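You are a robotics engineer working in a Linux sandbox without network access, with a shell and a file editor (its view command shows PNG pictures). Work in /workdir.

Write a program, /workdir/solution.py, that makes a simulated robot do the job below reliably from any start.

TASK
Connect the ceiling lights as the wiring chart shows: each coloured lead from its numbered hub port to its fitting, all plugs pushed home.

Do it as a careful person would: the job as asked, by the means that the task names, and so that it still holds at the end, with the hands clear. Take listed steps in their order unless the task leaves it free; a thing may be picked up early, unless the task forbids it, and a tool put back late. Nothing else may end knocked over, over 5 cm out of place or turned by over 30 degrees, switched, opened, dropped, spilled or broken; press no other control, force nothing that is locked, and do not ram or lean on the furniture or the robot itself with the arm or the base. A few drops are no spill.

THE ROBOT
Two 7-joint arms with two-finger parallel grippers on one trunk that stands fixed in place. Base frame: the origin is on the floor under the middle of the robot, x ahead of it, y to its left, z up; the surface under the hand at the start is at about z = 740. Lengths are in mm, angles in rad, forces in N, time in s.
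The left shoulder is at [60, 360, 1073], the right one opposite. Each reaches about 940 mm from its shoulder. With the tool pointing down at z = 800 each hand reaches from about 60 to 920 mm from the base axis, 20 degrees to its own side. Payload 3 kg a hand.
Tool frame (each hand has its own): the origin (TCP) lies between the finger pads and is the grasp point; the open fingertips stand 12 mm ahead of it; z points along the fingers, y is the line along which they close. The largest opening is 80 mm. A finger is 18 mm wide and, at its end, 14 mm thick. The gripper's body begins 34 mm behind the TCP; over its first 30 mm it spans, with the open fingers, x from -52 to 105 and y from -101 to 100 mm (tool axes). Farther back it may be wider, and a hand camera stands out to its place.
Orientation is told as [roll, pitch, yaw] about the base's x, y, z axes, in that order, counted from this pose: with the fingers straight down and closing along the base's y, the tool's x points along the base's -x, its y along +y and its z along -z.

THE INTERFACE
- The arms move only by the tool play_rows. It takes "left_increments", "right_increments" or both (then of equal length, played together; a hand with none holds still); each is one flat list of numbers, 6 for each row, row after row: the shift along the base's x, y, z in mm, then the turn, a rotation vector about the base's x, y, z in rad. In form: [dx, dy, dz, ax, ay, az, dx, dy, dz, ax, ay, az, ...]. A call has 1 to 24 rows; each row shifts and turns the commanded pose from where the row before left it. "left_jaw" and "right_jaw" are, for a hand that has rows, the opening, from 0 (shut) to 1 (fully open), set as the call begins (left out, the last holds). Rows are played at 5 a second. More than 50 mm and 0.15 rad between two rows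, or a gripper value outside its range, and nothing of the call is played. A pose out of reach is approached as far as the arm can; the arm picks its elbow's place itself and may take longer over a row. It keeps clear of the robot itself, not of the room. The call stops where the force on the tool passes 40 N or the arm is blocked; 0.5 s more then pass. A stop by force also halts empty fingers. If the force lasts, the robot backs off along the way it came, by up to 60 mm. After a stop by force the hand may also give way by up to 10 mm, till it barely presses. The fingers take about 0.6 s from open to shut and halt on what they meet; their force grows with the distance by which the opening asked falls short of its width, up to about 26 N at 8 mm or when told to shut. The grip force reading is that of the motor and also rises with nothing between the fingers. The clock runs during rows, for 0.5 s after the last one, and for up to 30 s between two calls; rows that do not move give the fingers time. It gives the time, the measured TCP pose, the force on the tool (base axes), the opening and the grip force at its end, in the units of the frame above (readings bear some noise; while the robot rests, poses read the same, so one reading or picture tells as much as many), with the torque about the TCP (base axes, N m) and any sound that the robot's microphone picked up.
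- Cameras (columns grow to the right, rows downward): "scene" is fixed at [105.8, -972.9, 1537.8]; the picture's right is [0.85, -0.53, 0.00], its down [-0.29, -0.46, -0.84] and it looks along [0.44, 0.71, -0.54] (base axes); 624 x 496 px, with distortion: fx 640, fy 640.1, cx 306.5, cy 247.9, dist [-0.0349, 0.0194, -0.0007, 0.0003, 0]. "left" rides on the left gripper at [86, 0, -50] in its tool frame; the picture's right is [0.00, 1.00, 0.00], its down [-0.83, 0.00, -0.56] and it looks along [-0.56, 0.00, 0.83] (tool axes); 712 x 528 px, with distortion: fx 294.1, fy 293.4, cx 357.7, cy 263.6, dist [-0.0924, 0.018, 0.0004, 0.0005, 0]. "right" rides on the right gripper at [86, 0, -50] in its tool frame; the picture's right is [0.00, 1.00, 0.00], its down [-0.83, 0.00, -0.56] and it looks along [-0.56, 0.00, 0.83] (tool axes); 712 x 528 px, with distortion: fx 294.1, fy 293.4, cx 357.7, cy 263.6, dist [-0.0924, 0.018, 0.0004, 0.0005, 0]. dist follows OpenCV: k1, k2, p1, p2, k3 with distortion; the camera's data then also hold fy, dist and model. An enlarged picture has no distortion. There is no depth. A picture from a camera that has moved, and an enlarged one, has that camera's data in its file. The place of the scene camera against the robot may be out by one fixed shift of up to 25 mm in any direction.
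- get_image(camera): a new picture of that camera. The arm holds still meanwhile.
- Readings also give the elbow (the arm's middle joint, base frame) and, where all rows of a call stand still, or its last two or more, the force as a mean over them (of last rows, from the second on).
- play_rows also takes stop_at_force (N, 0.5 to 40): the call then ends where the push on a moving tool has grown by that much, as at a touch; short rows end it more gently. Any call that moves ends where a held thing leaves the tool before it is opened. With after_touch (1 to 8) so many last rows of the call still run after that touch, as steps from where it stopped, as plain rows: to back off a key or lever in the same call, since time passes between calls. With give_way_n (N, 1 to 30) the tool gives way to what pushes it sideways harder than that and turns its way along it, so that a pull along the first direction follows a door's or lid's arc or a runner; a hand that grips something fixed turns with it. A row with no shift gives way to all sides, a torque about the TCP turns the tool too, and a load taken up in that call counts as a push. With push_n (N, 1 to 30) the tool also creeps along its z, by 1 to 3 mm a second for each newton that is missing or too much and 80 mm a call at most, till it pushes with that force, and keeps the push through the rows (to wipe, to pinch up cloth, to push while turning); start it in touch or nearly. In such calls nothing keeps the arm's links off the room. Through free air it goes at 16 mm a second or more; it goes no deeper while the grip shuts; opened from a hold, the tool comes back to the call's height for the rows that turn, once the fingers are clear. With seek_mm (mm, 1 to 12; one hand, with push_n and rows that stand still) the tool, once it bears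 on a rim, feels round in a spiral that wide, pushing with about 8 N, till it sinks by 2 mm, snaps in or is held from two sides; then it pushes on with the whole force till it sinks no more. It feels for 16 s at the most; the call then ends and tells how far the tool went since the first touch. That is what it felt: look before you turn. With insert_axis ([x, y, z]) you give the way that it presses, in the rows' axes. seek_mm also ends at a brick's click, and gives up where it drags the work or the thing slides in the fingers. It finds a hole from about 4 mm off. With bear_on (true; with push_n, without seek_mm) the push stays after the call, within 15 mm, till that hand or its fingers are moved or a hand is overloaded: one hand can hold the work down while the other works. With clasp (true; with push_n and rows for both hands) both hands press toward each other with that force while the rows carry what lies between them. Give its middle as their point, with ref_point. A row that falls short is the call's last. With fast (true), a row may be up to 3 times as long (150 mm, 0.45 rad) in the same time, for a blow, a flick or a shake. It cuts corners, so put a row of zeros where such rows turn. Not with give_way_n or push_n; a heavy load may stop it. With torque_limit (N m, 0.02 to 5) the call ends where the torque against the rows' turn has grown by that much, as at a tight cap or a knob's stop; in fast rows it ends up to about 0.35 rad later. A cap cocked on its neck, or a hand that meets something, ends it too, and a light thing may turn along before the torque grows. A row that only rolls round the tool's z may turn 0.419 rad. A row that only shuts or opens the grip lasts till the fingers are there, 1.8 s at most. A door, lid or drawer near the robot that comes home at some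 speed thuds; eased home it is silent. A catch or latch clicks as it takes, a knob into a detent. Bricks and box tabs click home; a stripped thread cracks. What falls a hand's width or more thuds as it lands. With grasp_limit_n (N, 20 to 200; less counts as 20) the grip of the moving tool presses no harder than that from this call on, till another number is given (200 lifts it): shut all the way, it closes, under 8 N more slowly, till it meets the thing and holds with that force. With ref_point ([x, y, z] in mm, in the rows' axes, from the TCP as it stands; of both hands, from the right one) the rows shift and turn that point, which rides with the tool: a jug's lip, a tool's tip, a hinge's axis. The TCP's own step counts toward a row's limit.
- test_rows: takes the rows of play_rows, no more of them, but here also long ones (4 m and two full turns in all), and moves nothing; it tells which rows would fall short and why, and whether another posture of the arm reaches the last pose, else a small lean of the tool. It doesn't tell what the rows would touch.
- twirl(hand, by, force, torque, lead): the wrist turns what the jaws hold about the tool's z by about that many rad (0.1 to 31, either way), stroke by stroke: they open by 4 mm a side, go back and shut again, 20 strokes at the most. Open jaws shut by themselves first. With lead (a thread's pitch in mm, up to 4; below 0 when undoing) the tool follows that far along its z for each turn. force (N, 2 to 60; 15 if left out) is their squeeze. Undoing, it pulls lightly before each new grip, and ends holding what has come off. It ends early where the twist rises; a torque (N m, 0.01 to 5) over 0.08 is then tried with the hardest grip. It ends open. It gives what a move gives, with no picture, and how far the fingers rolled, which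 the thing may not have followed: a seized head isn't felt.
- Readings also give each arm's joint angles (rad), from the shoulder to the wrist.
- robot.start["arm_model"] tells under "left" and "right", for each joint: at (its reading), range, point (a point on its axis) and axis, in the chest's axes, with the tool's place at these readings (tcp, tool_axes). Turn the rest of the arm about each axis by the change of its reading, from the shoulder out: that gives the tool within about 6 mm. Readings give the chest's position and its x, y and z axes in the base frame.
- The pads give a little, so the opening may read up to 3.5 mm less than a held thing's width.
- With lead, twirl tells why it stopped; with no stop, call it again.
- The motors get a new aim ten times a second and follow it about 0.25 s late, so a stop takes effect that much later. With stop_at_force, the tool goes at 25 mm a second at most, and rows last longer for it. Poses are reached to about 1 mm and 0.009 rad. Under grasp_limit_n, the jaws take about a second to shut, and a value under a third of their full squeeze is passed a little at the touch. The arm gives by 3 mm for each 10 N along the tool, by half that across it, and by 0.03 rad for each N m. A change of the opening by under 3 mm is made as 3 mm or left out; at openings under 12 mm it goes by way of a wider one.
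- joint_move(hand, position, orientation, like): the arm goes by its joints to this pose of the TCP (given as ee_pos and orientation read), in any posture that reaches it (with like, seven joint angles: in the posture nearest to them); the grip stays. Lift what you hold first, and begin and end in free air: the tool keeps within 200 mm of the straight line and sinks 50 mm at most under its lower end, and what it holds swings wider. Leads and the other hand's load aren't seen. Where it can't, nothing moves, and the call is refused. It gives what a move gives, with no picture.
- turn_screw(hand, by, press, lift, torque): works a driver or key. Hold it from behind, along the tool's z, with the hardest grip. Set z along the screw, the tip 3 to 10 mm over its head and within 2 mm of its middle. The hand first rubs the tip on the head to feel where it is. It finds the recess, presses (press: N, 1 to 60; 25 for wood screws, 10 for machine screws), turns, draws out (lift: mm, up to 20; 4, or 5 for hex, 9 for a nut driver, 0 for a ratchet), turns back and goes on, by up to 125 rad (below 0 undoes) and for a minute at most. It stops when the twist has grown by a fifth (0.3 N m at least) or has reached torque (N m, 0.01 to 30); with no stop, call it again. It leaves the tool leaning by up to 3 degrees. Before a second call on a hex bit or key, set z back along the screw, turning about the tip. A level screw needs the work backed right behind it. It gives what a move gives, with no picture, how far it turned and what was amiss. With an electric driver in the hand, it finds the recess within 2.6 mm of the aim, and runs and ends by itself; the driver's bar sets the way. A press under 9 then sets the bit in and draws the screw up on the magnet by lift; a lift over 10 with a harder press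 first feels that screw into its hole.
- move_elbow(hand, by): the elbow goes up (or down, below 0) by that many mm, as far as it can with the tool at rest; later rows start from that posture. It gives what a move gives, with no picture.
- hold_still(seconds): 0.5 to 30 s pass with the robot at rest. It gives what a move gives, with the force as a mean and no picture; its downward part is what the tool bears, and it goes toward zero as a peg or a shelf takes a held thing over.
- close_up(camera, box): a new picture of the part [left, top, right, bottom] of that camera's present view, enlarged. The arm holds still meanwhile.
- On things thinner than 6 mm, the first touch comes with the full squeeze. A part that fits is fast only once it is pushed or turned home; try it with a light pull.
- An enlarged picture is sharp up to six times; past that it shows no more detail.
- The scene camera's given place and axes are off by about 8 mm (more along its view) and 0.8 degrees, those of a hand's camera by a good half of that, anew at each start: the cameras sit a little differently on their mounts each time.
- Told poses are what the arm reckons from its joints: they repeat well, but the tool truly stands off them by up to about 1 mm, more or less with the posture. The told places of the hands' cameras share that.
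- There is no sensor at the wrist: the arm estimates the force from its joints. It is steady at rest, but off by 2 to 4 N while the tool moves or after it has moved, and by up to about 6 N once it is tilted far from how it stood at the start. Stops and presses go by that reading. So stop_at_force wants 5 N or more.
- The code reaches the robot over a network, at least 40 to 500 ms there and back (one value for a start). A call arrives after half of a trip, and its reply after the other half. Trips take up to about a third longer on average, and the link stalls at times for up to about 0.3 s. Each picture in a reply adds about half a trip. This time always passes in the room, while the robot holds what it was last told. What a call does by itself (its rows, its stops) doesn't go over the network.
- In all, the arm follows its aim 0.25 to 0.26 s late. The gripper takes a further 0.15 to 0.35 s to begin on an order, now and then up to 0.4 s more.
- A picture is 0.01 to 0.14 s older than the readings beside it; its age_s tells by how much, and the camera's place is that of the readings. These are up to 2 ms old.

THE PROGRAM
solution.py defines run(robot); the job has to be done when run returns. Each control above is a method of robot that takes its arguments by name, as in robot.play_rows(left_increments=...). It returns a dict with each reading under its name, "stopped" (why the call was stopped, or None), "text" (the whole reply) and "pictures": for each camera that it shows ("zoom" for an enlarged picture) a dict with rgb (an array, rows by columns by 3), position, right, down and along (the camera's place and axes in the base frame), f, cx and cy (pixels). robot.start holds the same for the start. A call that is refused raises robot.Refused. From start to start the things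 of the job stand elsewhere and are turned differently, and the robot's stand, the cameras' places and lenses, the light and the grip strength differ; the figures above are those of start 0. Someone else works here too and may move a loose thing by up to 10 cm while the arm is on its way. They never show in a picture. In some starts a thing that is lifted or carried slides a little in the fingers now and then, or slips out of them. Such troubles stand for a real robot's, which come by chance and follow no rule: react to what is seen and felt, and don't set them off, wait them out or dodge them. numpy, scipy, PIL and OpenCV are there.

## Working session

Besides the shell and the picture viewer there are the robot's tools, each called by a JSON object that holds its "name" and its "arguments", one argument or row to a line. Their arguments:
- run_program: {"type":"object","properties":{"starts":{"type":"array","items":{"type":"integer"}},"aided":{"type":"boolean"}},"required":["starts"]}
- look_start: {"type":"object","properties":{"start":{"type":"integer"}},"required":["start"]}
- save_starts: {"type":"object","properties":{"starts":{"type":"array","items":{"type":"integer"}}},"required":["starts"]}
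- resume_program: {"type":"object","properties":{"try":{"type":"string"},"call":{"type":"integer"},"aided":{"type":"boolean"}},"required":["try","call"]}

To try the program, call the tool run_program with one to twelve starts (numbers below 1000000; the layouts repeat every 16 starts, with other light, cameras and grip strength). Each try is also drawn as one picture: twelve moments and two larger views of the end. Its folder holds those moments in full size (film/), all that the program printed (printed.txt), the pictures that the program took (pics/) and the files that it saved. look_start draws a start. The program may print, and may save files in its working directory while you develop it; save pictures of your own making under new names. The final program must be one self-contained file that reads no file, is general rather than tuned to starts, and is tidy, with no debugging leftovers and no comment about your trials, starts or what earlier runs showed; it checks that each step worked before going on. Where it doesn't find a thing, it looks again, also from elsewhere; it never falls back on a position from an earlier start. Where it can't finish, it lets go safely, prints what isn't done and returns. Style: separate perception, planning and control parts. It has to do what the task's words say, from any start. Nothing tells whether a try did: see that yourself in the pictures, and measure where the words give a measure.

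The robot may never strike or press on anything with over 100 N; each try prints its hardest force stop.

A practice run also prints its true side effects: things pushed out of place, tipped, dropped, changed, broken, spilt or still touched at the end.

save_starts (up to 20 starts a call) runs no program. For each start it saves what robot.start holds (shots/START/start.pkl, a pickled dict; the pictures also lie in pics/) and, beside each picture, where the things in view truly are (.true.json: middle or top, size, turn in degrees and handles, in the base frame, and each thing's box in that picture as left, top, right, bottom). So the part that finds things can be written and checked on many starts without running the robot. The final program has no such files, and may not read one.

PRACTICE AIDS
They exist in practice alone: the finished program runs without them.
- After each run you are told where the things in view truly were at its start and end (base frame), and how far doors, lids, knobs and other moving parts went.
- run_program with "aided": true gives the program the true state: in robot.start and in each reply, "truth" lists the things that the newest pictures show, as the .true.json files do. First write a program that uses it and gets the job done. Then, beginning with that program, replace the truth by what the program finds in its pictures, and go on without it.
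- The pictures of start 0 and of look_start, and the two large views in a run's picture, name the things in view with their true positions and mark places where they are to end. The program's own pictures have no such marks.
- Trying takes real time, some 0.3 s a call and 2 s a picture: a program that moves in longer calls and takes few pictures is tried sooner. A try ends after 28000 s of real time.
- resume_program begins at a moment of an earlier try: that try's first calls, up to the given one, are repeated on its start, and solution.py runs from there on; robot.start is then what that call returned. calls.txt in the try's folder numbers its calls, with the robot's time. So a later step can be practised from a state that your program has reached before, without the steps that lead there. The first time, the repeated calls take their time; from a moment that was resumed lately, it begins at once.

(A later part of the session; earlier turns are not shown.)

{"name": "run_program", "arguments": {
  "starts": [17,23,25,26],
  "aided": true
}}

```text
start 17: the program ran to its end; ended at 800 s after 385 calls; force stops 0; side effects: none; picture: runs/018_start17/film.png
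truly, at the start (base frame, mm): white lead middle [677.0, -289.0, 744.0]; white plug middle [694.0, -136.0, 749.0], turned 31.0 degrees; white plug middle [645.0, -166.0, 749.0], turned 32.0 degrees; red lead middle [843.0, -299.0, 785.0]; red plug middle [716.0, -315.0, 749.0], turned 109.0 degrees; red plug middle [735.0, -369.0, 749.0], turned 109.0 degrees; blue lead middle [842.0, 385.0, 744.0]; blue plug middle [716.0, 363.0, 749.0], turned 89.0 degrees; blue plug middle [715.0, 305.0, 749.0], turned 89.0 degrees; black lead middle [705.0, 142.0, 744.0]; black plug middle [678.0, -10.0, 749.0], turned -179.0 degrees; black plug middle [736.0, -9.0, 749.0], turned -179.0 degrees
truly, at the end (base frame, mm): white lead middle [626.0, 175.0, 755.0]; white plug middle [761.0, 78.0, 770.0], turned -90.0 degrees; white plug middle [761.0, 182.0, 770.0], turned -90.0 degrees; red lead middle [641.0, 161.0, 786.0]; red plug middle [761.0, 26.0, 770.0], turned -90.0 degrees; red plug middle [761.0, 297.0, 770.0], turned -90.0 degrees; blue lead middle [640.0, -168.0, 758.0]; blue plug middle [761.0, -297.0, 770.0], turned -90.0 degrees; blue plug middle [761.0, -26.0, 770.0], turned -91.0 degrees; black lead middle [614.0, -150.0, 755.0]; black plug middle [761.0, -182.0, 770.0], turned -91.0 degrees; black plug middle [761.0, -79.0, 770.0], turned -88.0 degrees; wiring chart middle [1008.0, -119.0, 873.0], turned -78.0 degrees
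cpu 17 seated 8 troubles 0 ALL HOME

start 23: the program ran to its end; ended at 723 s after 389 calls; force stops 0; side effects: none; picture: runs/018_start23/film.png
truly, at the start (base frame, mm): white lead middle [618.0, -297.0, 744.0]; white plug middle [667.0, -151.0, 749.0], turned -8.0 degrees; white plug middle [610.0, -143.0, 749.0], turned -8.0 degrees; red lead middle [780.0, -379.0, 744.0]; red plug middle [716.0, -250.0, 749.0], turned 85.0 degrees; red plug middle [711.0, -308.0, 749.0], turned 85.0 degrees; blue lead middle [783.0, 407.0, 744.0]; blue plug middle [644.0, 471.0, 749.0], turned 75.0 degrees; blue plug middle [629.0, 415.0, 749.0], turned 75.0 degrees; black lead middle [712.0, 164.0, 744.0]; black plug middle [639.0, 29.0, 749.0], turned 162.0 degrees; black plug middle [694.0, 11.0, 749.0], turned 162.0 degrees
truly, at the end (base frame, mm): white lead middle [611.0, 129.0, 755.0]; white plug middle [761.0, 78.0, 770.0], turned -91.0 degrees; white plug middle [761.0, 182.0, 770.0], turned -90.0 degrees; red lead middle [707.0, 139.0, 763.0]; red plug middle [761.0, 26.0, 770.0], turned -90.0 degrees; red plug middle [761.0, 296.0, 770.0], turned -87.0 degrees; blue lead middle [627.0, -162.0, 758.0]; blue plug middle [761.0, -297.0, 770.0], turned -90.0 degrees; blue plug middle [761.0, -26.0, 770.0], turned -90.0 degrees; black lead middle [612.0, -122.0, 754.0]; black plug middle [761.0, -182.0, 771.0], turned -90.0 degrees; black plug middle [761.0, -78.0, 770.0], turned -90.0 degrees; wiring chart middle [1077.0, -105.0, 873.0], turned -86.0 degrees
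cpu 18 seated 8 troubles 0 ALL HOME

start 25: the program ran to its end; ended at 747 s after 394 calls; force stops 0; side effects: none; picture: runs/018_start25/film.png
truly, at the start (base frame, mm): white lead middle [660.0, -302.0, 744.0]; white plug middle [668.0, -144.0, 749.0], turned 21.0 degrees; white plug middle [614.0, -165.0, 749.0], turned 21.0 degrees; red lead middle [846.0, -401.0, 744.0]; red plug middle [726.0, -308.0, 749.0], turned 77.0 degrees; red plug middle [716.0, -365.0, 749.0], turned 79.0 degrees; blue lead middle [795.0, 373.0, 744.0]; blue plug middle [674.0, 417.0, 749.0], turned 55.0 degrees; blue plug middle [640.0, 370.0, 749.0], turned 55.0 degrees; black lead middle [621.0, 253.0, 744.0]; black plug middle [669.0, 107.0, 749.0], turned -151.0 degrees; black plug middle [720.0, 135.0, 749.0], turned -151.0 degrees
truly, at the end (base frame, mm): white lead middle [617.0, 161.0, 755.0]; white plug middle [761.0, 78.0, 770.0], turned -90.0 degrees; white plug middle [761.0, 182.0, 770.0], turned -90.0 degrees; red lead middle [636.0, 176.0, 757.0]; red plug middle [761.0, 26.0, 770.0], turned -90.0 degrees; red plug middle [761.0, 297.0, 770.0], turned -90.0 degrees; blue lead middle [632.0, -176.0, 758.0]; blue plug middle [761.0, -297.0, 770.0], turned -91.0 degrees; blue plug middle [761.0, -26.0, 770.0], turned -90.0 degrees; black lead middle [612.0, -123.0, 753.0]; black plug middle [761.0, -182.0, 770.0], turned -90.0 degrees; black plug middle [761.0, -78.0, 770.0], turned -90.0 degrees; wiring chart middle [1042.0, 93.0, 873.0], turned -107.0 degrees
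cpu 16 seated 8 troubles 0 ALL HOME

start 26: the program ran to its end; ended at 864 s after 487 calls; force stops 0; side effects: none; picture: runs/018_start26/film.png
truly, at the start (base frame, mm): white lead middle [667.0, -258.0, 744.0]; white plug middle [727.0, -114.0, 749.0], turned -7.0 degrees; white plug middle [670.0, -107.0, 749.0], turned -7.0 degrees; red lead middle [798.0, -471.0, 744.0]; red plug middle [675.0, -380.0, 749.0], turned 64.0 degrees; red plug middle [650.0, -432.0, 749.0], turned 64.0 degrees; blue lead middle [799.0, 382.0, 745.0]; blue plug middle [711.0, 316.0, 749.0], turned 97.0 degrees; blue plug middle [718.0, 258.0, 749.0], turned 97.0 degrees; black lead middle [663.0, 251.0, 744.0]; black plug middle [611.0, 134.0, 749.0], turned 141.0 degrees; black plug middle [656.0, 97.0, 749.0], turned 141.0 degrees
truly, at the end (base frame, mm): white lead middle [612.0, 131.0, 754.0]; white plug middle [761.0, 78.0, 770.0], turned -90.0 degrees; white plug middle [761.0, 182.0, 770.0], turned -90.0 degrees; red lead middle [626.0, 163.0, 758.0]; red plug middle [761.0, 26.0, 770.0], turned -90.0 degrees; red plug middle [761.0, 297.0, 770.0], turned -90.0 degrees; blue lead middle [784.0, 381.0, 744.0]; blue plug middle [701.0, 299.0, 749.0], turned 104.0 degrees; blue plug middle [717.0, 257.0, 749.0], turned 96.0 degrees; black lead middle [625.0, -173.0, 755.0]; black plug middle [761.0, -182.0, 771.0], turned -90.0 degrees; black plug middle [761.0, -78.0, 770.0], turned -90.0 degrees; wiring chart middle [1030.0, -38.0, 873.0], turned -83.0 degrees
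cpu 34 seated 6 troubles 30 BAD ['blue port 3', 'blue the presence sensor']
```

```bash
cd /workdir; wc -l dev/src/*.py dev/harness.py; cat dev/src/00_head.py dev/src/10_geometry.py dev/src/20_calib.py dev/src/30_row.py
```

```text
   33 dev/src/00_head.py
   99 dev/src/10_geometry.py
   53 dev/src/20_calib.py
  164 dev/src/30_row.py
  176 dev/src/40_plugs.py
  362 dev/src/50_plan.py
  109 dev/src/60_control.py
  311 dev/src/70_job.py
   98 dev/harness.py
 1405 total
"""Connect the ceiling lights as the wiring chart shows.

Lengths are in mm and angles in rad, in the robot's base frame.  A heading is
the direction of a plug's nose, counted from the base's x axis.
"""
import heapq
import itertools
from collections import Counter
from contextlib import contextmanager
from dataclasses import dataclass, field

import cv2
import numpy as np
from PIL import Image, ImageDraw, ImageFont
from scipy.optimize import least_squares, linear_sum_assignment
from scipy.spatial.distance import cdist
from scipy.spatial.transform import Rotation

HANDS = ("left", "right")
SIDE = {"left": 1, "right": -1}
UP = np.array([0.0, 0.0, 1.0])

# The parts.  A plug's frame: origin in the middle of its length, x along its nose, z up.
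PLUG_WIDTH, PLUG_HEIGHT = 28.0, 18.0
PLUG_REAR, PLUG_SHOULDER, PLUG_TIP = -26.5, 13.5, 26.5
SOCKET_WIDTH, SOCKET_HEIGHT, SOCKET_LEVEL = 22.5, 10.5, 30.0
NOMINAL_TABLE = 740.0


class Trouble(Exception):
    """A step did not work."""


# ======================================================================
# Geometry
# ======================================================================

TOOL_DOWN = np.diag([-1.0, 1.0, -1.0])


def turned(axes, angles):
    return Rotation.from_euler(axes, angles).as_matrix()


def wrapped(angle):
    return (angle + np.pi) % (2 * np.pi) - np.pi


def along(heading):
    return np.array([np.cos(heading), np.sin(heading), 0.0])


def grid(*axes):
    return np.stack(np.meshgrid(*axes, indexing="ij"), -1).astype(float)


@dataclass(eq=False)
class Pose:
    """A frame: its origin and its axes, as columns."""
    origin: np.ndarray
    axes: np.ndarray

    def __matmul__(self, other):
        return Pose(self.place(other.origin), self.axes @ other.axes)

    def place(self, points):
        return np.asarray(points) @ self.axes.T + self.origin

    def inverse(self):
        return Pose(-self.origin @ self.axes, self.axes.T)

    def shifted(self, by):
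        return Pose(self.origin + by, self.axes)

    @property
    def heading(self):
        return np.arctan2(self.axes[1, 0], self.axes[0, 0])


def level_pose(origin, heading):
    return Pose(np.array(origin, float), turned("z", heading))


def tool_pose(origin, yaw=0.0, tilt=0.0):
    """The tool pointing down, its camera looking along yaw, its fingers tilted that way."""
    return Pose(np.array(origin, float), turned("yz", [-tilt, yaw]) @ TOOL_DOWN)


class View:
    """A picture with its camera, corrected by the mount's error (turn and shift, camera axes)."""

    def __init__(self, picture, mount=np.zeros(6)):
        self.picture = picture
        self.rgb = np.ascontiguousarray(picture["rgb"])
        told = Rotation.from_matrix(np.array([picture["right"], picture["down"], picture["along"]]).T)
        self.origin = np.array(picture["position"], float) + told.apply(mount[3:])
        self.axes = (told * Rotation.from_rotvec(mount[:3])).as_matrix()
        self.focal = np.array([picture["f"], picture.get("fy", picture["f"])], float)
        self.centre = np.array([picture["cx"], picture["cy"]], float)
        self.lens = np.array(picture.get("dist", np.zeros(5)), float)

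    def project(self, points):
        """Pixels of the points; those behind the camera or far aside land outside the picture."""
        local = (np.asarray(points, float) - self.origin) @ self.axes
        depth = np.maximum(local[..., 2], 1e-3)
        x, y = np.clip(local[..., 0] / depth, -2.2, 2.2), np.clip(local[..., 1] / depth, -2.2, 2.2)
        k1, k2, p1, p2, k3 = self.lens
        r = x * x + y * y
        radial = 1 + r * (k1 + r * (k2 + r * k3))
        bent = [x * radial + 2 * p1 * x * y + p2 * (r + 2 * x * x),
                y * radial + p1 * (r + 2 * y * y) + 2 * p2 * x * y]
        return np.stack(bent, -1) * self.focal + self.centre

    def local_rays(self, pixels):
        matrix = np.array([[self.focal[0], 0, self.centre[0]], [0, self.focal[1], self.centre[1]], [0, 0, 1]])
        flat = cv2.undistortPointsIter(np.asarray(pixels, float).reshape(-1, 1, 2), matrix, self.lens,
                                       None, None, (3, 30, 1e-6)).reshape(-1, 2)
        rays = np.c_[flat, np.ones(len(flat))]
        return rays / np.linalg.norm(rays, axis=1, keepdims=True)

    def sample(self, image, points):
        """The image's values at a sheet of points, NaN outside the picture."""
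        pixels = self.project(points).astype(np.float32)
        return cv2.remap(image, pixels[..., 0], pixels[..., 1], cv2.INTER_LINEAR, borderValue=(np.nan,) * 4)

    def unhidden(self):
        """Mask of the pixels that the open gripper does not cover."""
        rows, columns = np.indices(self.rgb.shape[:2])
        x, y = (columns - self.centre[0]) / self.focal[0], (rows - self.centre[1]) / self.focal[1]
        return (y < 0.24) | ((abs(x) < 0.26) & (y < 0.68))


# ======================================================================
# Perception: the cameras' mounts and the table
# ======================================================================

def calibrate(pictures):
    """The mount error of one hand's camera, from features shared by its pictures, and those features' places."""
    views = [View(picture) for picture in pictures]
    sift = cv2.SIFT_create(contrastThreshold=0.01, enable_precise_upscale=True)
    features = []
    for view in views:
        keys, codes = sift.detectAndCompute(cv2.cvtColor(view.rgb, cv2.COLOR_RGB2GRAY),
                                            view.unhidden().astype(np.uint8))
        features.append((view.local_rays([key.pt for key in keys]), codes))
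    which, rays = [], []
    for a, b in itertools.combinations(range(len(views)), 2):
        for best, second in cv2.BFMatcher().knnMatch(features[a][1], features[b][1], k=2):
            if best.distance < 0.75 * second.distance:
                which.append((a, b))
                rays.append((features[a][0][best.queryIdx], features[b][0][best.trainIdx]))
    origins = np.array([view.origin for view in views])[np.array(which)]
    axes = np.array([view.axes for view in views])[np.array(which)]
    rays = np.array(rays)

    def meet(mount):
        """For each pair of rays: the miss in pixels, the two ranges and the meeting point."""
        start = origins + axes @ mount[3:]
        way = np.einsum("npij,npj->npi", axes, rays @ Rotation.from_rotvec(mount[:3]).as_matrix().T)
        base, normal = start[:, 1] - start[:, 0], np.cross(way[:, 0], way[:, 1])
        size = np.linalg.norm(normal, axis=1) + 1e-9
        ranges = np.einsum("npi,ni->np", np.cross(base[:, None], way[:, ::-1]), normal) / size[:, None] ** 2
        miss = (normal * base).sum(1) / size / np.linalg.norm(ranges, axis=1) * views[0].focal[0]
        return miss, ranges, start[:, 0] + way[:, 0] * ranges[:, :1]

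    mount = np.zeros(6)
    miss, ranges, _ = meet(mount)
    sound = (abs(miss) < 10) & (ranges.min(1) > 80) & (ranges.max(1) < 900)
    origins, axes, rays = origins[sound], axes[sound], rays[sound]
    usual = np.array([0.008] * 3 + [3.0] * 3)
    for scale in (2.0, 0.5):
        mount = least_squares(lambda m: np.r_[meet(m)[0], 0.3 * m / usual], mount,
                              loss="cauchy", f_scale=scale, x_scale=usual).x
    miss, _, points = meet(mount)
    return mount, points[abs(miss) < 1]


def table_level(points):
    heights = points[abs(points[:, 2] - NOMINAL_TABLE) < 25, 2]
    if len(heights) < 10:
        return NOMINAL_TABLE
    crowded = heights[(abs(heights - heights[:, None]) < 1.5).sum(1).argmax()]
    return float(np.median(heights[abs(heights - crowded) < 3]))


# ======================================================================
# Perception: sockets, labels and the wiring chart
# ======================================================================

COLOURS = ("white", "red", "blue", "black")
PORTS = ("1", "2", "3", "4")
# For each fitting: the label over its socket and the first word of its name on the chart.
FITTINGS = {"exit sign": ("EXIT", "EXIT"), "presence sensor": ("SENSOR", "PRESENCE"),
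            "white downlight": ("LED 9 W", "WHITE"), "black downlight": ("LED 9 W", "BLACK")}


def brightness(view):
    return view.rgb.max(2).astype(np.float32)


def face_sheet(pose, wide, low, high, step):
    """Points of an upright face round the pose's origin, laid out as a picture seen from the front."""
    z, y = np.meshgrid(np.arange(high, low - step / 2, -step), np.arange(wide, -wide - step / 2, -step),
                       indexing="ij")
    return pose.place(np.stack([0 * y, y, z], -1))


def socket_likeness(view, image, pose, wide, high, step):
    """How much each point of the face looks like a socket: a dark slot, or a light rim on a dark box."""
    pattern = face_sheet(level_pose((0, 0, 0), 0), 16, -9, 9, step)
    edge = np.maximum(abs(pattern[..., 1]) - SOCKET_WIDTH / 2, abs(pattern[..., 2]) - SOCKET_HEIGHT / 2)
    face = view.sample(image, face_sheet(pose, wide + 16, -high - 9, high + 9, step))
    seen = np.isfinite(face)
    face = np.where(seen, face, 0)
    likeness = np.maximum(*(cv2.matchTemplate(face, shape.astype(np.float32), cv2.TM_CCOEFF_NORMED) for shape in
                            (np.tanh(edge + 0.3), np.exp(-(edge - 0.3) ** 2) + 0.2 * (edge > 0))))
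    whole = cv2.matchTemplate(seen.astype(np.float32), np.ones(edge.shape, np.float32), cv2.TM_CCORR) > edge.size - 1
    return np.where(whole, likeness, 0), whole


def sharpness(view, points):
    """Weight of a view for points on a face that looks toward the robot: more when near and square on."""
    way = points - view.origin
    return (np.maximum(way[..., 0], 0) * 200 ** 2 / np.linalg.norm(way, axis=-1) ** 3) ** 2


def find_sockets(views, table):
    """Poses of the eight sockets, with x into the socket."""
    images = [np.where(view.unhidden(), brightness(view), np.nan) for view in views]

    def swept(pose, wide, high, step):
        sheet = face_sheet(pose, wide, -high, high, step)
        total, weights = 0, 0.1
        for view, image in zip(views, images):
            likeness, whole = socket_likeness(view, image, pose, wide, high, step)
            weight = whole * sharpness(view, sheet)
            total = total + weight * cv2.GaussianBlur(cv2.dilate(likeness, np.ones((3, 3))), (3, 3), 0)
            weights = weights + weight
        return total / weights, sheet

    def peaks(layers, count):
        scores, points = (np.concatenate([layer[k].reshape((-1,) + layer[k].shape[2:]) for layer in layers])
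                          for k in (0, 1))
        for _ in range(count):
            best = scores.argmax()
            yield scores[best], points[best]
            scores[abs(points[:, 1] - points[best, 1]) < 40] = -1

    level = table + SOCKET_LEVEL
    rough = [point for _, point in peaks([swept(level_pose((x, 0, level), 0), 510, 1.5, 1.5)
                                          for x in np.arange(660, 880, 3)], 5)]
    slope = np.median([(a[0] - b[0]) / (a[1] - b[1]) for a, b in itertools.combinations(rough, 2)])
    face = np.median([point[0] - slope * point[1] for point in rough])
    found = list(peaks([swept(level_pose((face + shift, 0, level), -slope), 510, 3, 0.75)
                        for shift in np.arange(-6, 6.1)], len(PORTS) + len(FITTINGS)))
    if min(score for score, _ in found) < 0.45:
        raise Trouble("not all sockets can be seen")
    points = np.array([point for _, point in found])
    slope, face = np.polyfit(points[:, 1], points[:, 0], 1)
    return [level_pose((face + slope * y, y, np.median(points[:, 2])), -slope) for y in points[:, 1]]


def word_likeness(ink, word, heights):
    """How well the word, with letters of one of these heights in pixels, fits round each pixel."""
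    sheet = Image.new("L", (60 * len(word) + 40, 100))
    ImageDraw.Draw(sheet).text((20, 15), word, 255, ImageFont.load_default(60), stroke_width=2)
    left, top, right, bottom = sheet.getbbox()
    letters = np.array(sheet.crop((left - 14, top - 10, right + 14, bottom + 10)), np.float32)
    best = np.full(ink.shape, -1.0)
    for height, stretch in itertools.product(heights, (0.92, 0.96, 1.0, 1.04, 1.08, 1.12)):
        scale = height / (bottom - top)
        shape = cv2.resize(letters, None, fx=scale * stretch, fy=scale, interpolation=cv2.INTER_AREA)
        if shape.shape[0] <= ink.shape[0] and shape.shape[1] <= ink.shape[1]:
            fit = cv2.matchTemplate(*(cv2.GaussianBlur(image, (0, 0), height / 14) for image in (ink, shape)),
                                    cv2.TM_CCOEFF_NORMED)
            part = best[shape.shape[0] // 2:, shape.shape[1] // 2:][:fit.shape[0], :fit.shape[1]]
            np.maximum(part, fit, out=part)
    return best


def ink_of(face):
    """How much darker than the paper round it each pixel is, with a faint grain that keeps bare paper from matching."""
    face = np.nan_to_num(face)
    paper = cv2.morphologyEx(face, cv2.MORPH_CLOSE, np.ones((13, 13)))
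    return ((paper - face) / (paper + 20) + np.random.default_rng(0).normal(0, 0.05, face.shape)).astype(np.float32)


def assigned(scores, names, what):
    """One name for each row of scores; one row may be illegible, as it gets the name left over."""
    rows, columns = linear_sum_assignment(-np.array(scores))
    if np.sort(np.array(scores)[rows, columns])[1] < 0.6:
        raise Trouble(f"{what} cannot be read")
    return [names[column] for column in columns]


def name_sockets(views, poses):
    """The sockets by name, from the label over each and the shade of its box."""
    faces = []
    for pose in poses:
        seen = (view.sample(np.where(view.unhidden(), brightness(view), np.nan), face_sheet(pose, 36, 5, 34, 0.5))
                for view in sorted(views, key=lambda view: -sharpness(view, pose.origin)))
        faces.append(list(itertools.islice((face for face in seen if np.isfinite(face).all()), 2)))
    dark = int(np.argmin([np.median(face) for face in faces]))
    faces[dark] = [255 - face for face in faces[dark]]
    labels = {port: (port, (28, 31, 34)) for port in PORTS}
    labels.update({name: (label, (18, 19.5, 21)) for name, (label, _) in FITTINGS.items()})
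    scores = [[max(word_likeness(ink_of(face), *label).max() for face in faces[k])
               - ((name == "black downlight") != (k == dark)) for name, label in labels.items()]
              for k in range(len(poses))]
    return dict(zip(assigned(scores, list(labels), "the labels on the boxes"), poses))


def find_chart(points, face, table):
    """Pose of the board behind the boxes (x into it, z up its slope), from the features that lie on it."""
    points = points[(points[:, 0] > face + 70) & (points[:, 0] < face + 400) & (points[:, 2] > table + 40)]
    if len(points) < 20:
        raise Trouble("the wiring chart cannot be seen")
    trios = points[np.random.default_rng(0).integers(len(points), size=(300, 3))]
    normals = np.cross(trios[:, 1] - trios[:, 0], trios[:, 2] - trios[:, 0])
    near = abs(((points[:, None] - trios[:, 0]) * normals).sum(2)) < 5 * np.linalg.norm(normals, axis=1)
    points = points[near[:, near.sum(0).argmax()]]
    normal = np.linalg.svd(points - points.mean(0), full_matrices=False)[2][2]
    normal *= np.sign(normal[0])
    axes = turned("yz", [-np.arcsin(normal[2]), np.arctan2(normal[1], normal[0])])
    return Pose(axes @ np.percentile(points @ axes, [2, 98], axis=0).mean(0), axes)


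def read_chart(view, board):
    """For each colour of lead, its port and its fitting.  The chart's rows are the ports, from the top."""
    step = 0.7
    ink = ink_of(view.sample(brightness(view), face_sheet(board, 270, -190, 190, step)))
    heights = np.arange(10, 15.1, 0.7) / step
    likeness, rows = word_likeness(ink, "LEAD", heights), []
    for _ in PORTS:
        row, column = np.unravel_index(likeness.argmax(), likeness.shape)
        rows.append((row, column))
        likeness[max(row - 30, 0):row + 30] = -1

    def read(words, start, end, what):
        windows = [ink[max(row - 24, 0):row + 24, max(column + round(start / step), 0):column + round(end / step)]
                   for row, column in sorted(rows)]
        return assigned([[word_likeness(window, word, heights).max() if window.size else -1
                          for word in words.values()] for window in windows], list(words), what)

    colours = read({colour: colour.upper() for colour in COLOURS}, -105, -15, "the chart's leads")
    fittings = read({name: word for name, (_, word) in FITTINGS.items()}, 50, 200, "the chart's fittings")
    return dict(zip(colours, zip(PORTS, fittings)))
```

```bash
cd /workdir; cat dev/src/40_plugs.py
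```

```text
# ======================================================================
# Perception: the table and the plugs
# ======================================================================

BODY = np.array([(PLUG_REAR, -PLUG_WIDTH / 2, -PLUG_HEIGHT / 2), (PLUG_SHOULDER, PLUG_WIDTH / 2, PLUG_HEIGHT / 2)])
NOSE = np.array([(PLUG_SHOULDER, -11.0, -5.0), (PLUG_TIP, 11.0, 5.0)])
BOOT = np.array([(PLUG_REAR - 13, -6.0, -6.0), (PLUG_REAR, 6.0, 6.0)])
SURE = 0.66  # likeness from which a plug counts as seen


@dataclass
class Table:
    level: float
    front: float
    back: float

    def sheet(self, step, aim, radius):
        """Points of the top near the aim."""
        return grid(np.arange(max(self.front, aim[0] - radius), min(self.back, aim[0] + radius), step),
                    np.arange(aim[1] - radius, aim[1] + radius, step), [self.level])[:, :, 0]


def find_table(views, level, face):
    """The strip of table on which leads may lie, from the edge nearest the robot."""
    sheet = grid(np.arange(face - 400, face - 140, 2), np.arange(-400, 400, 8), [level])[:, :, 0]
    tops = [view.sample(np.log(view.rgb.astype(np.float32) + 8), sheet) for view in views]
    steps = np.concatenate([np.linalg.norm(top[2:] - top[:-2], axis=2) for top in tops], axis=1)
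    return Table(level, sheet[1 + np.median(np.nan_to_num(steps), axis=1).argmax(), 0, 0], face + 90)


def ramp(value, zero, one):
    return np.clip((value - zero) / (one - zero), 0, 1)


def crosses(box, start, way, near):
    """Whether the lines start + t * way meet the box at some t above near."""
    enter, leave = near, np.inf
    for axis in range(3):
        rate = 1 / (way[..., axis] + np.float32(1e-6))
        first, second = ((np.float32(side) - start[..., axis]) * rate for side in box[:, axis])
        enter, leave = np.maximum(enter, np.minimum(first, second)), np.minimum(leave, np.maximum(first, second))
    return leave > enter


def plug_edges():
    """Points on the plug's rounded edges, with each edge's direction and the normals of its two faces."""
    edges = []
    for box, axis, ends in itertools.product((BODY, NOSE), range(3), itertools.product((0, 1), repeat=2)):
        others = [k for k in range(3) if k != axis]
        normals = np.eye(3)[others] * (2 * np.array(ends) - 1)[:, None]
        if box is NOSE and normals[0, 0] < 0:
            continue
        corner = np.zeros(3)
        corner[others] = box[ends, others]
        low, high = box[0, axis] + 3, box[1, axis] - 3
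        for place in np.linspace(low, high, 2 + int((high - low) / 6)):
            edges.append([corner + place * np.eye(3)[axis] - 0.45 * normals.sum(0), np.eye(3)[axis], *normals])
    return np.array(edges, np.float32).transpose(1, 0, 2)


EDGES = plug_edges()
INSIDE = np.vstack([grid((-23, -12, 0, 10), (-11, 0, 11), (-4, 7)).reshape(-1, 3),
                    grid((18, 24), (-9, -3, 3, 9), (3,)).reshape(-1, 3),
                    grid((-30, -33, -36, -39, -42), (0,), (0,)).reshape(-1, 3)]).astype(np.float32)
AROUND = np.vstack([grid((-22, -10, 2, 12, 24), (-18, 18), (-6, 8)).reshape(-1, 3),
                    grid((31, 35), (-8, -3, 3, 8), (2,)).reshape(-1, 3),
                    grid((-32, -36, -40), (-11, 11), (-2, 2)).reshape(-1, 3)]).astype(np.float32)


class Look:
    """A view of the table round an aim, prepared for finding plugs in it."""

    def __init__(self, view, table, aim):
        self.view, self.table, self.aim = view, table, aim
        self.clear = view.unhidden()
        self.tones = {0: np.log(view.rgb.astype(np.float32) + 8)}
        tones = self.blurred(1.0)
        top = view.sample(np.where(self.clear[..., None], tones, np.nan), table.sheet(4, aim, 300)[:55])
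        gripper = np.median(tones[-12:, 200:-200].reshape(-1, 3), axis=0)
        top = top[np.isfinite(top[..., 0])] - gripper
        if len(top) < 50:
            raise Trouble("the table is not in view")
        wood = np.median(top[top[:, 0] - top[:, 2] >= np.median(top[:, 0] - top[:, 2]) * 0.8 - 0.01], axis=0)
        red, green, blue = (tones - gripper).transpose(2, 0, 1)
        light = (red + green + blue) / 3 - wood.mean()
        warmth = (red - blue) / max(wood[0] - wood[2], 0.15)
        grey = ramp(warmth, 0.55, 0.25) * ramp(warmth, -1.0, -0.5)
        self.masks = {"white": grey * ramp(light, -0.1, 0.45), "black": grey * ramp(light, 0.4, 0.15),
                      "red": ramp(red - green, 0.3, 0.5), "blue": ramp(blue - red, 0.2, 0.45)}

    def blurred(self, blur):
        if blur not in self.tones:
            self.tones[blur] = cv2.GaussianBlur(self.tones[0], (0, 0), blur)
        return self.tones[blur]

    def blur_for(self, point, length):
        """That length at that point in pixels, to the half pixel."""
        return max(1.0, round(2 * length * self.view.focal[0] / np.linalg.norm(point - self.view.origin)) / 2)

    def likeness(self, colour, origins, axes, blur):
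        """For many poses: how well a plug so placed explains the picture's edges and colours, about 1 at best."""
        eye = np.einsum("ni,nij->nj", self.view.origin - origins, axes)[:, None].astype(np.float32)

        def pixels(points):
            return self.view.project(points @ axes.transpose(0, 2, 1) + origins[:, None]).astype(np.float32)

        def values(image, where):
            return cv2.remap(image, where[..., 0], where[..., 1], cv2.INTER_LINEAR)

        def mean(terms, weights):
            return (terms * weights).sum(1) / (weights.sum(1) + 1)

        points, ways, *normals = EDGES
        seen = np.maximum(*(((eye - points) * normal).sum(2) for normal in normals)) > 0
        for core in (BODY - [(-1.2,), (1.2,)], NOSE - [(-1.2,), (1.2,)], BOOT):
            seen &= ~crosses(core, points, eye - points, 0)
        here = pixels(points)
        aside = (pixels(points + ways) - here)[..., ::-1] * np.float32((1, -1))
        aside *= blur / (np.linalg.norm(aside, axis=2, keepdims=True) + 1e-6)
        step = np.linalg.norm(values(self.blurred(blur), here + aside) - values(self.blurred(blur), here - aside), axis=2)
        free = ~(crosses(BODY * 1.1, AROUND, eye - AROUND, -9) | crosses(NOSE * 1.1, AROUND, eye - AROUND, -9))
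        mask = self.masks[colour]
        fill = values(mask, pixels(INSIDE)).mean(1) - 0.7 * mean(values(mask, pixels(AROUND)), free)
        return 0.7 * mean(step / (step + 0.25), seen) + 0.5 * fill

    def fit(self, colour, pose, spread, rounds=7):
        """The best pose near this one, and its likeness; spread is in the plug's own shifts and turns."""
        random, best, spread = np.random.default_rng(0), np.zeros(6), np.array(spread, float)
        for k in range(rounds):
            tries = best + random.normal(size=(160, 6)) * spread
            tries[0] = best
            origins, axes = pose.place(tries[:, :3]), pose.axes @ Rotation.from_rotvec(tries[:, 3:]).as_matrix()
            scores = self.likeness(colour, origins, axes, self.blur_for(pose.origin, 1.6 if k < rounds / 2 else 0.8))
            elite = tries[np.argsort(-scores)[:14]]
            best, spread = elite.mean(0), 0.25 * spread + 0.75 * elite.std(0)
        return Pose(origins[scores.argmax()], axes[scores.argmax()]), scores.max()

    def refit(self, colour, pose):
        return self.fit(colour, pose, (2.5, 2.5, 0, 0, 0, 0.12))

    def held(self, colour, pose):
        """The pose of a plug in the fingers, which may have slid or tipped away from that one."""
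        return max((self.fit(colour, pose @ Pose(np.zeros(3), turned("y", pitch)), (3, 0.6, 2.5, 0, 0.12, 0), rounds=12)
                    for pitch in (0, -0.25, 0.25)), key=lambda item: item[1])[0]

    def plugs(self, colour, radius, allowed):
        """The plugs of that colour that lie near the aim, at allowed places, best first, as (pose, likeness)."""
        sheet = self.table.sheet(2, self.aim, radius) + (PLUG_HEIGHT - 4) * UP
        mask = np.nan_to_num(self.view.sample(np.where(self.clear, self.masks[colour], 0), sheet))
        seeds = sheet[::2, ::2][(cv2.blur(mask, (10, 10)) > 0.6)[::2, ::2] & (cv2.blur(mask, (50, 50)) < 0.7)[::2, ::2]]
        seeds = seeds[allowed(seeds)] - (PLUG_HEIGHT / 2 - 4) * UP
        if not len(seeds):
            return []
        headings = np.arange(0, 2 * np.pi, np.pi / 10)
        places = np.array([seeds + 5 * along(heading) for heading in headings])
        scores = np.array([self.likeness(colour, origins, np.tile(turned("z", heading), (len(seeds), 1, 1)),
                                         self.blur_for(self.aim, 2.2)) for origins, heading in zip(places, headings)])
        found = []
        while len(found) < 10 and scores.max() > 0.42:
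            turn, seed = np.unravel_index(scores.argmax(), scores.shape)
            found.append(self.refit(colour, level_pose(places[turn, seed], headings[turn])))
            scores[np.ix_(abs(wrapped(headings - headings[turn])) < 0.8,
                          np.linalg.norm(seeds - seeds[seed], axis=1) < 16)] = 0
        return distinct([(pose, score) for pose, score in found if score > SURE])


def distinct(found):
    """Of the (pose, likeness) pairs that claim the same room, the best."""
    kept = []
    for pose, score in sorted(found, key=lambda item: -item[1]):
        if not any((abs((other.inverse() @ pose).place(INSIDE[:32])[:, :2]) < (22, 11)).all(1).any()
                   for other, _ in kept):
            kept.append((pose, score))
    return kept
```

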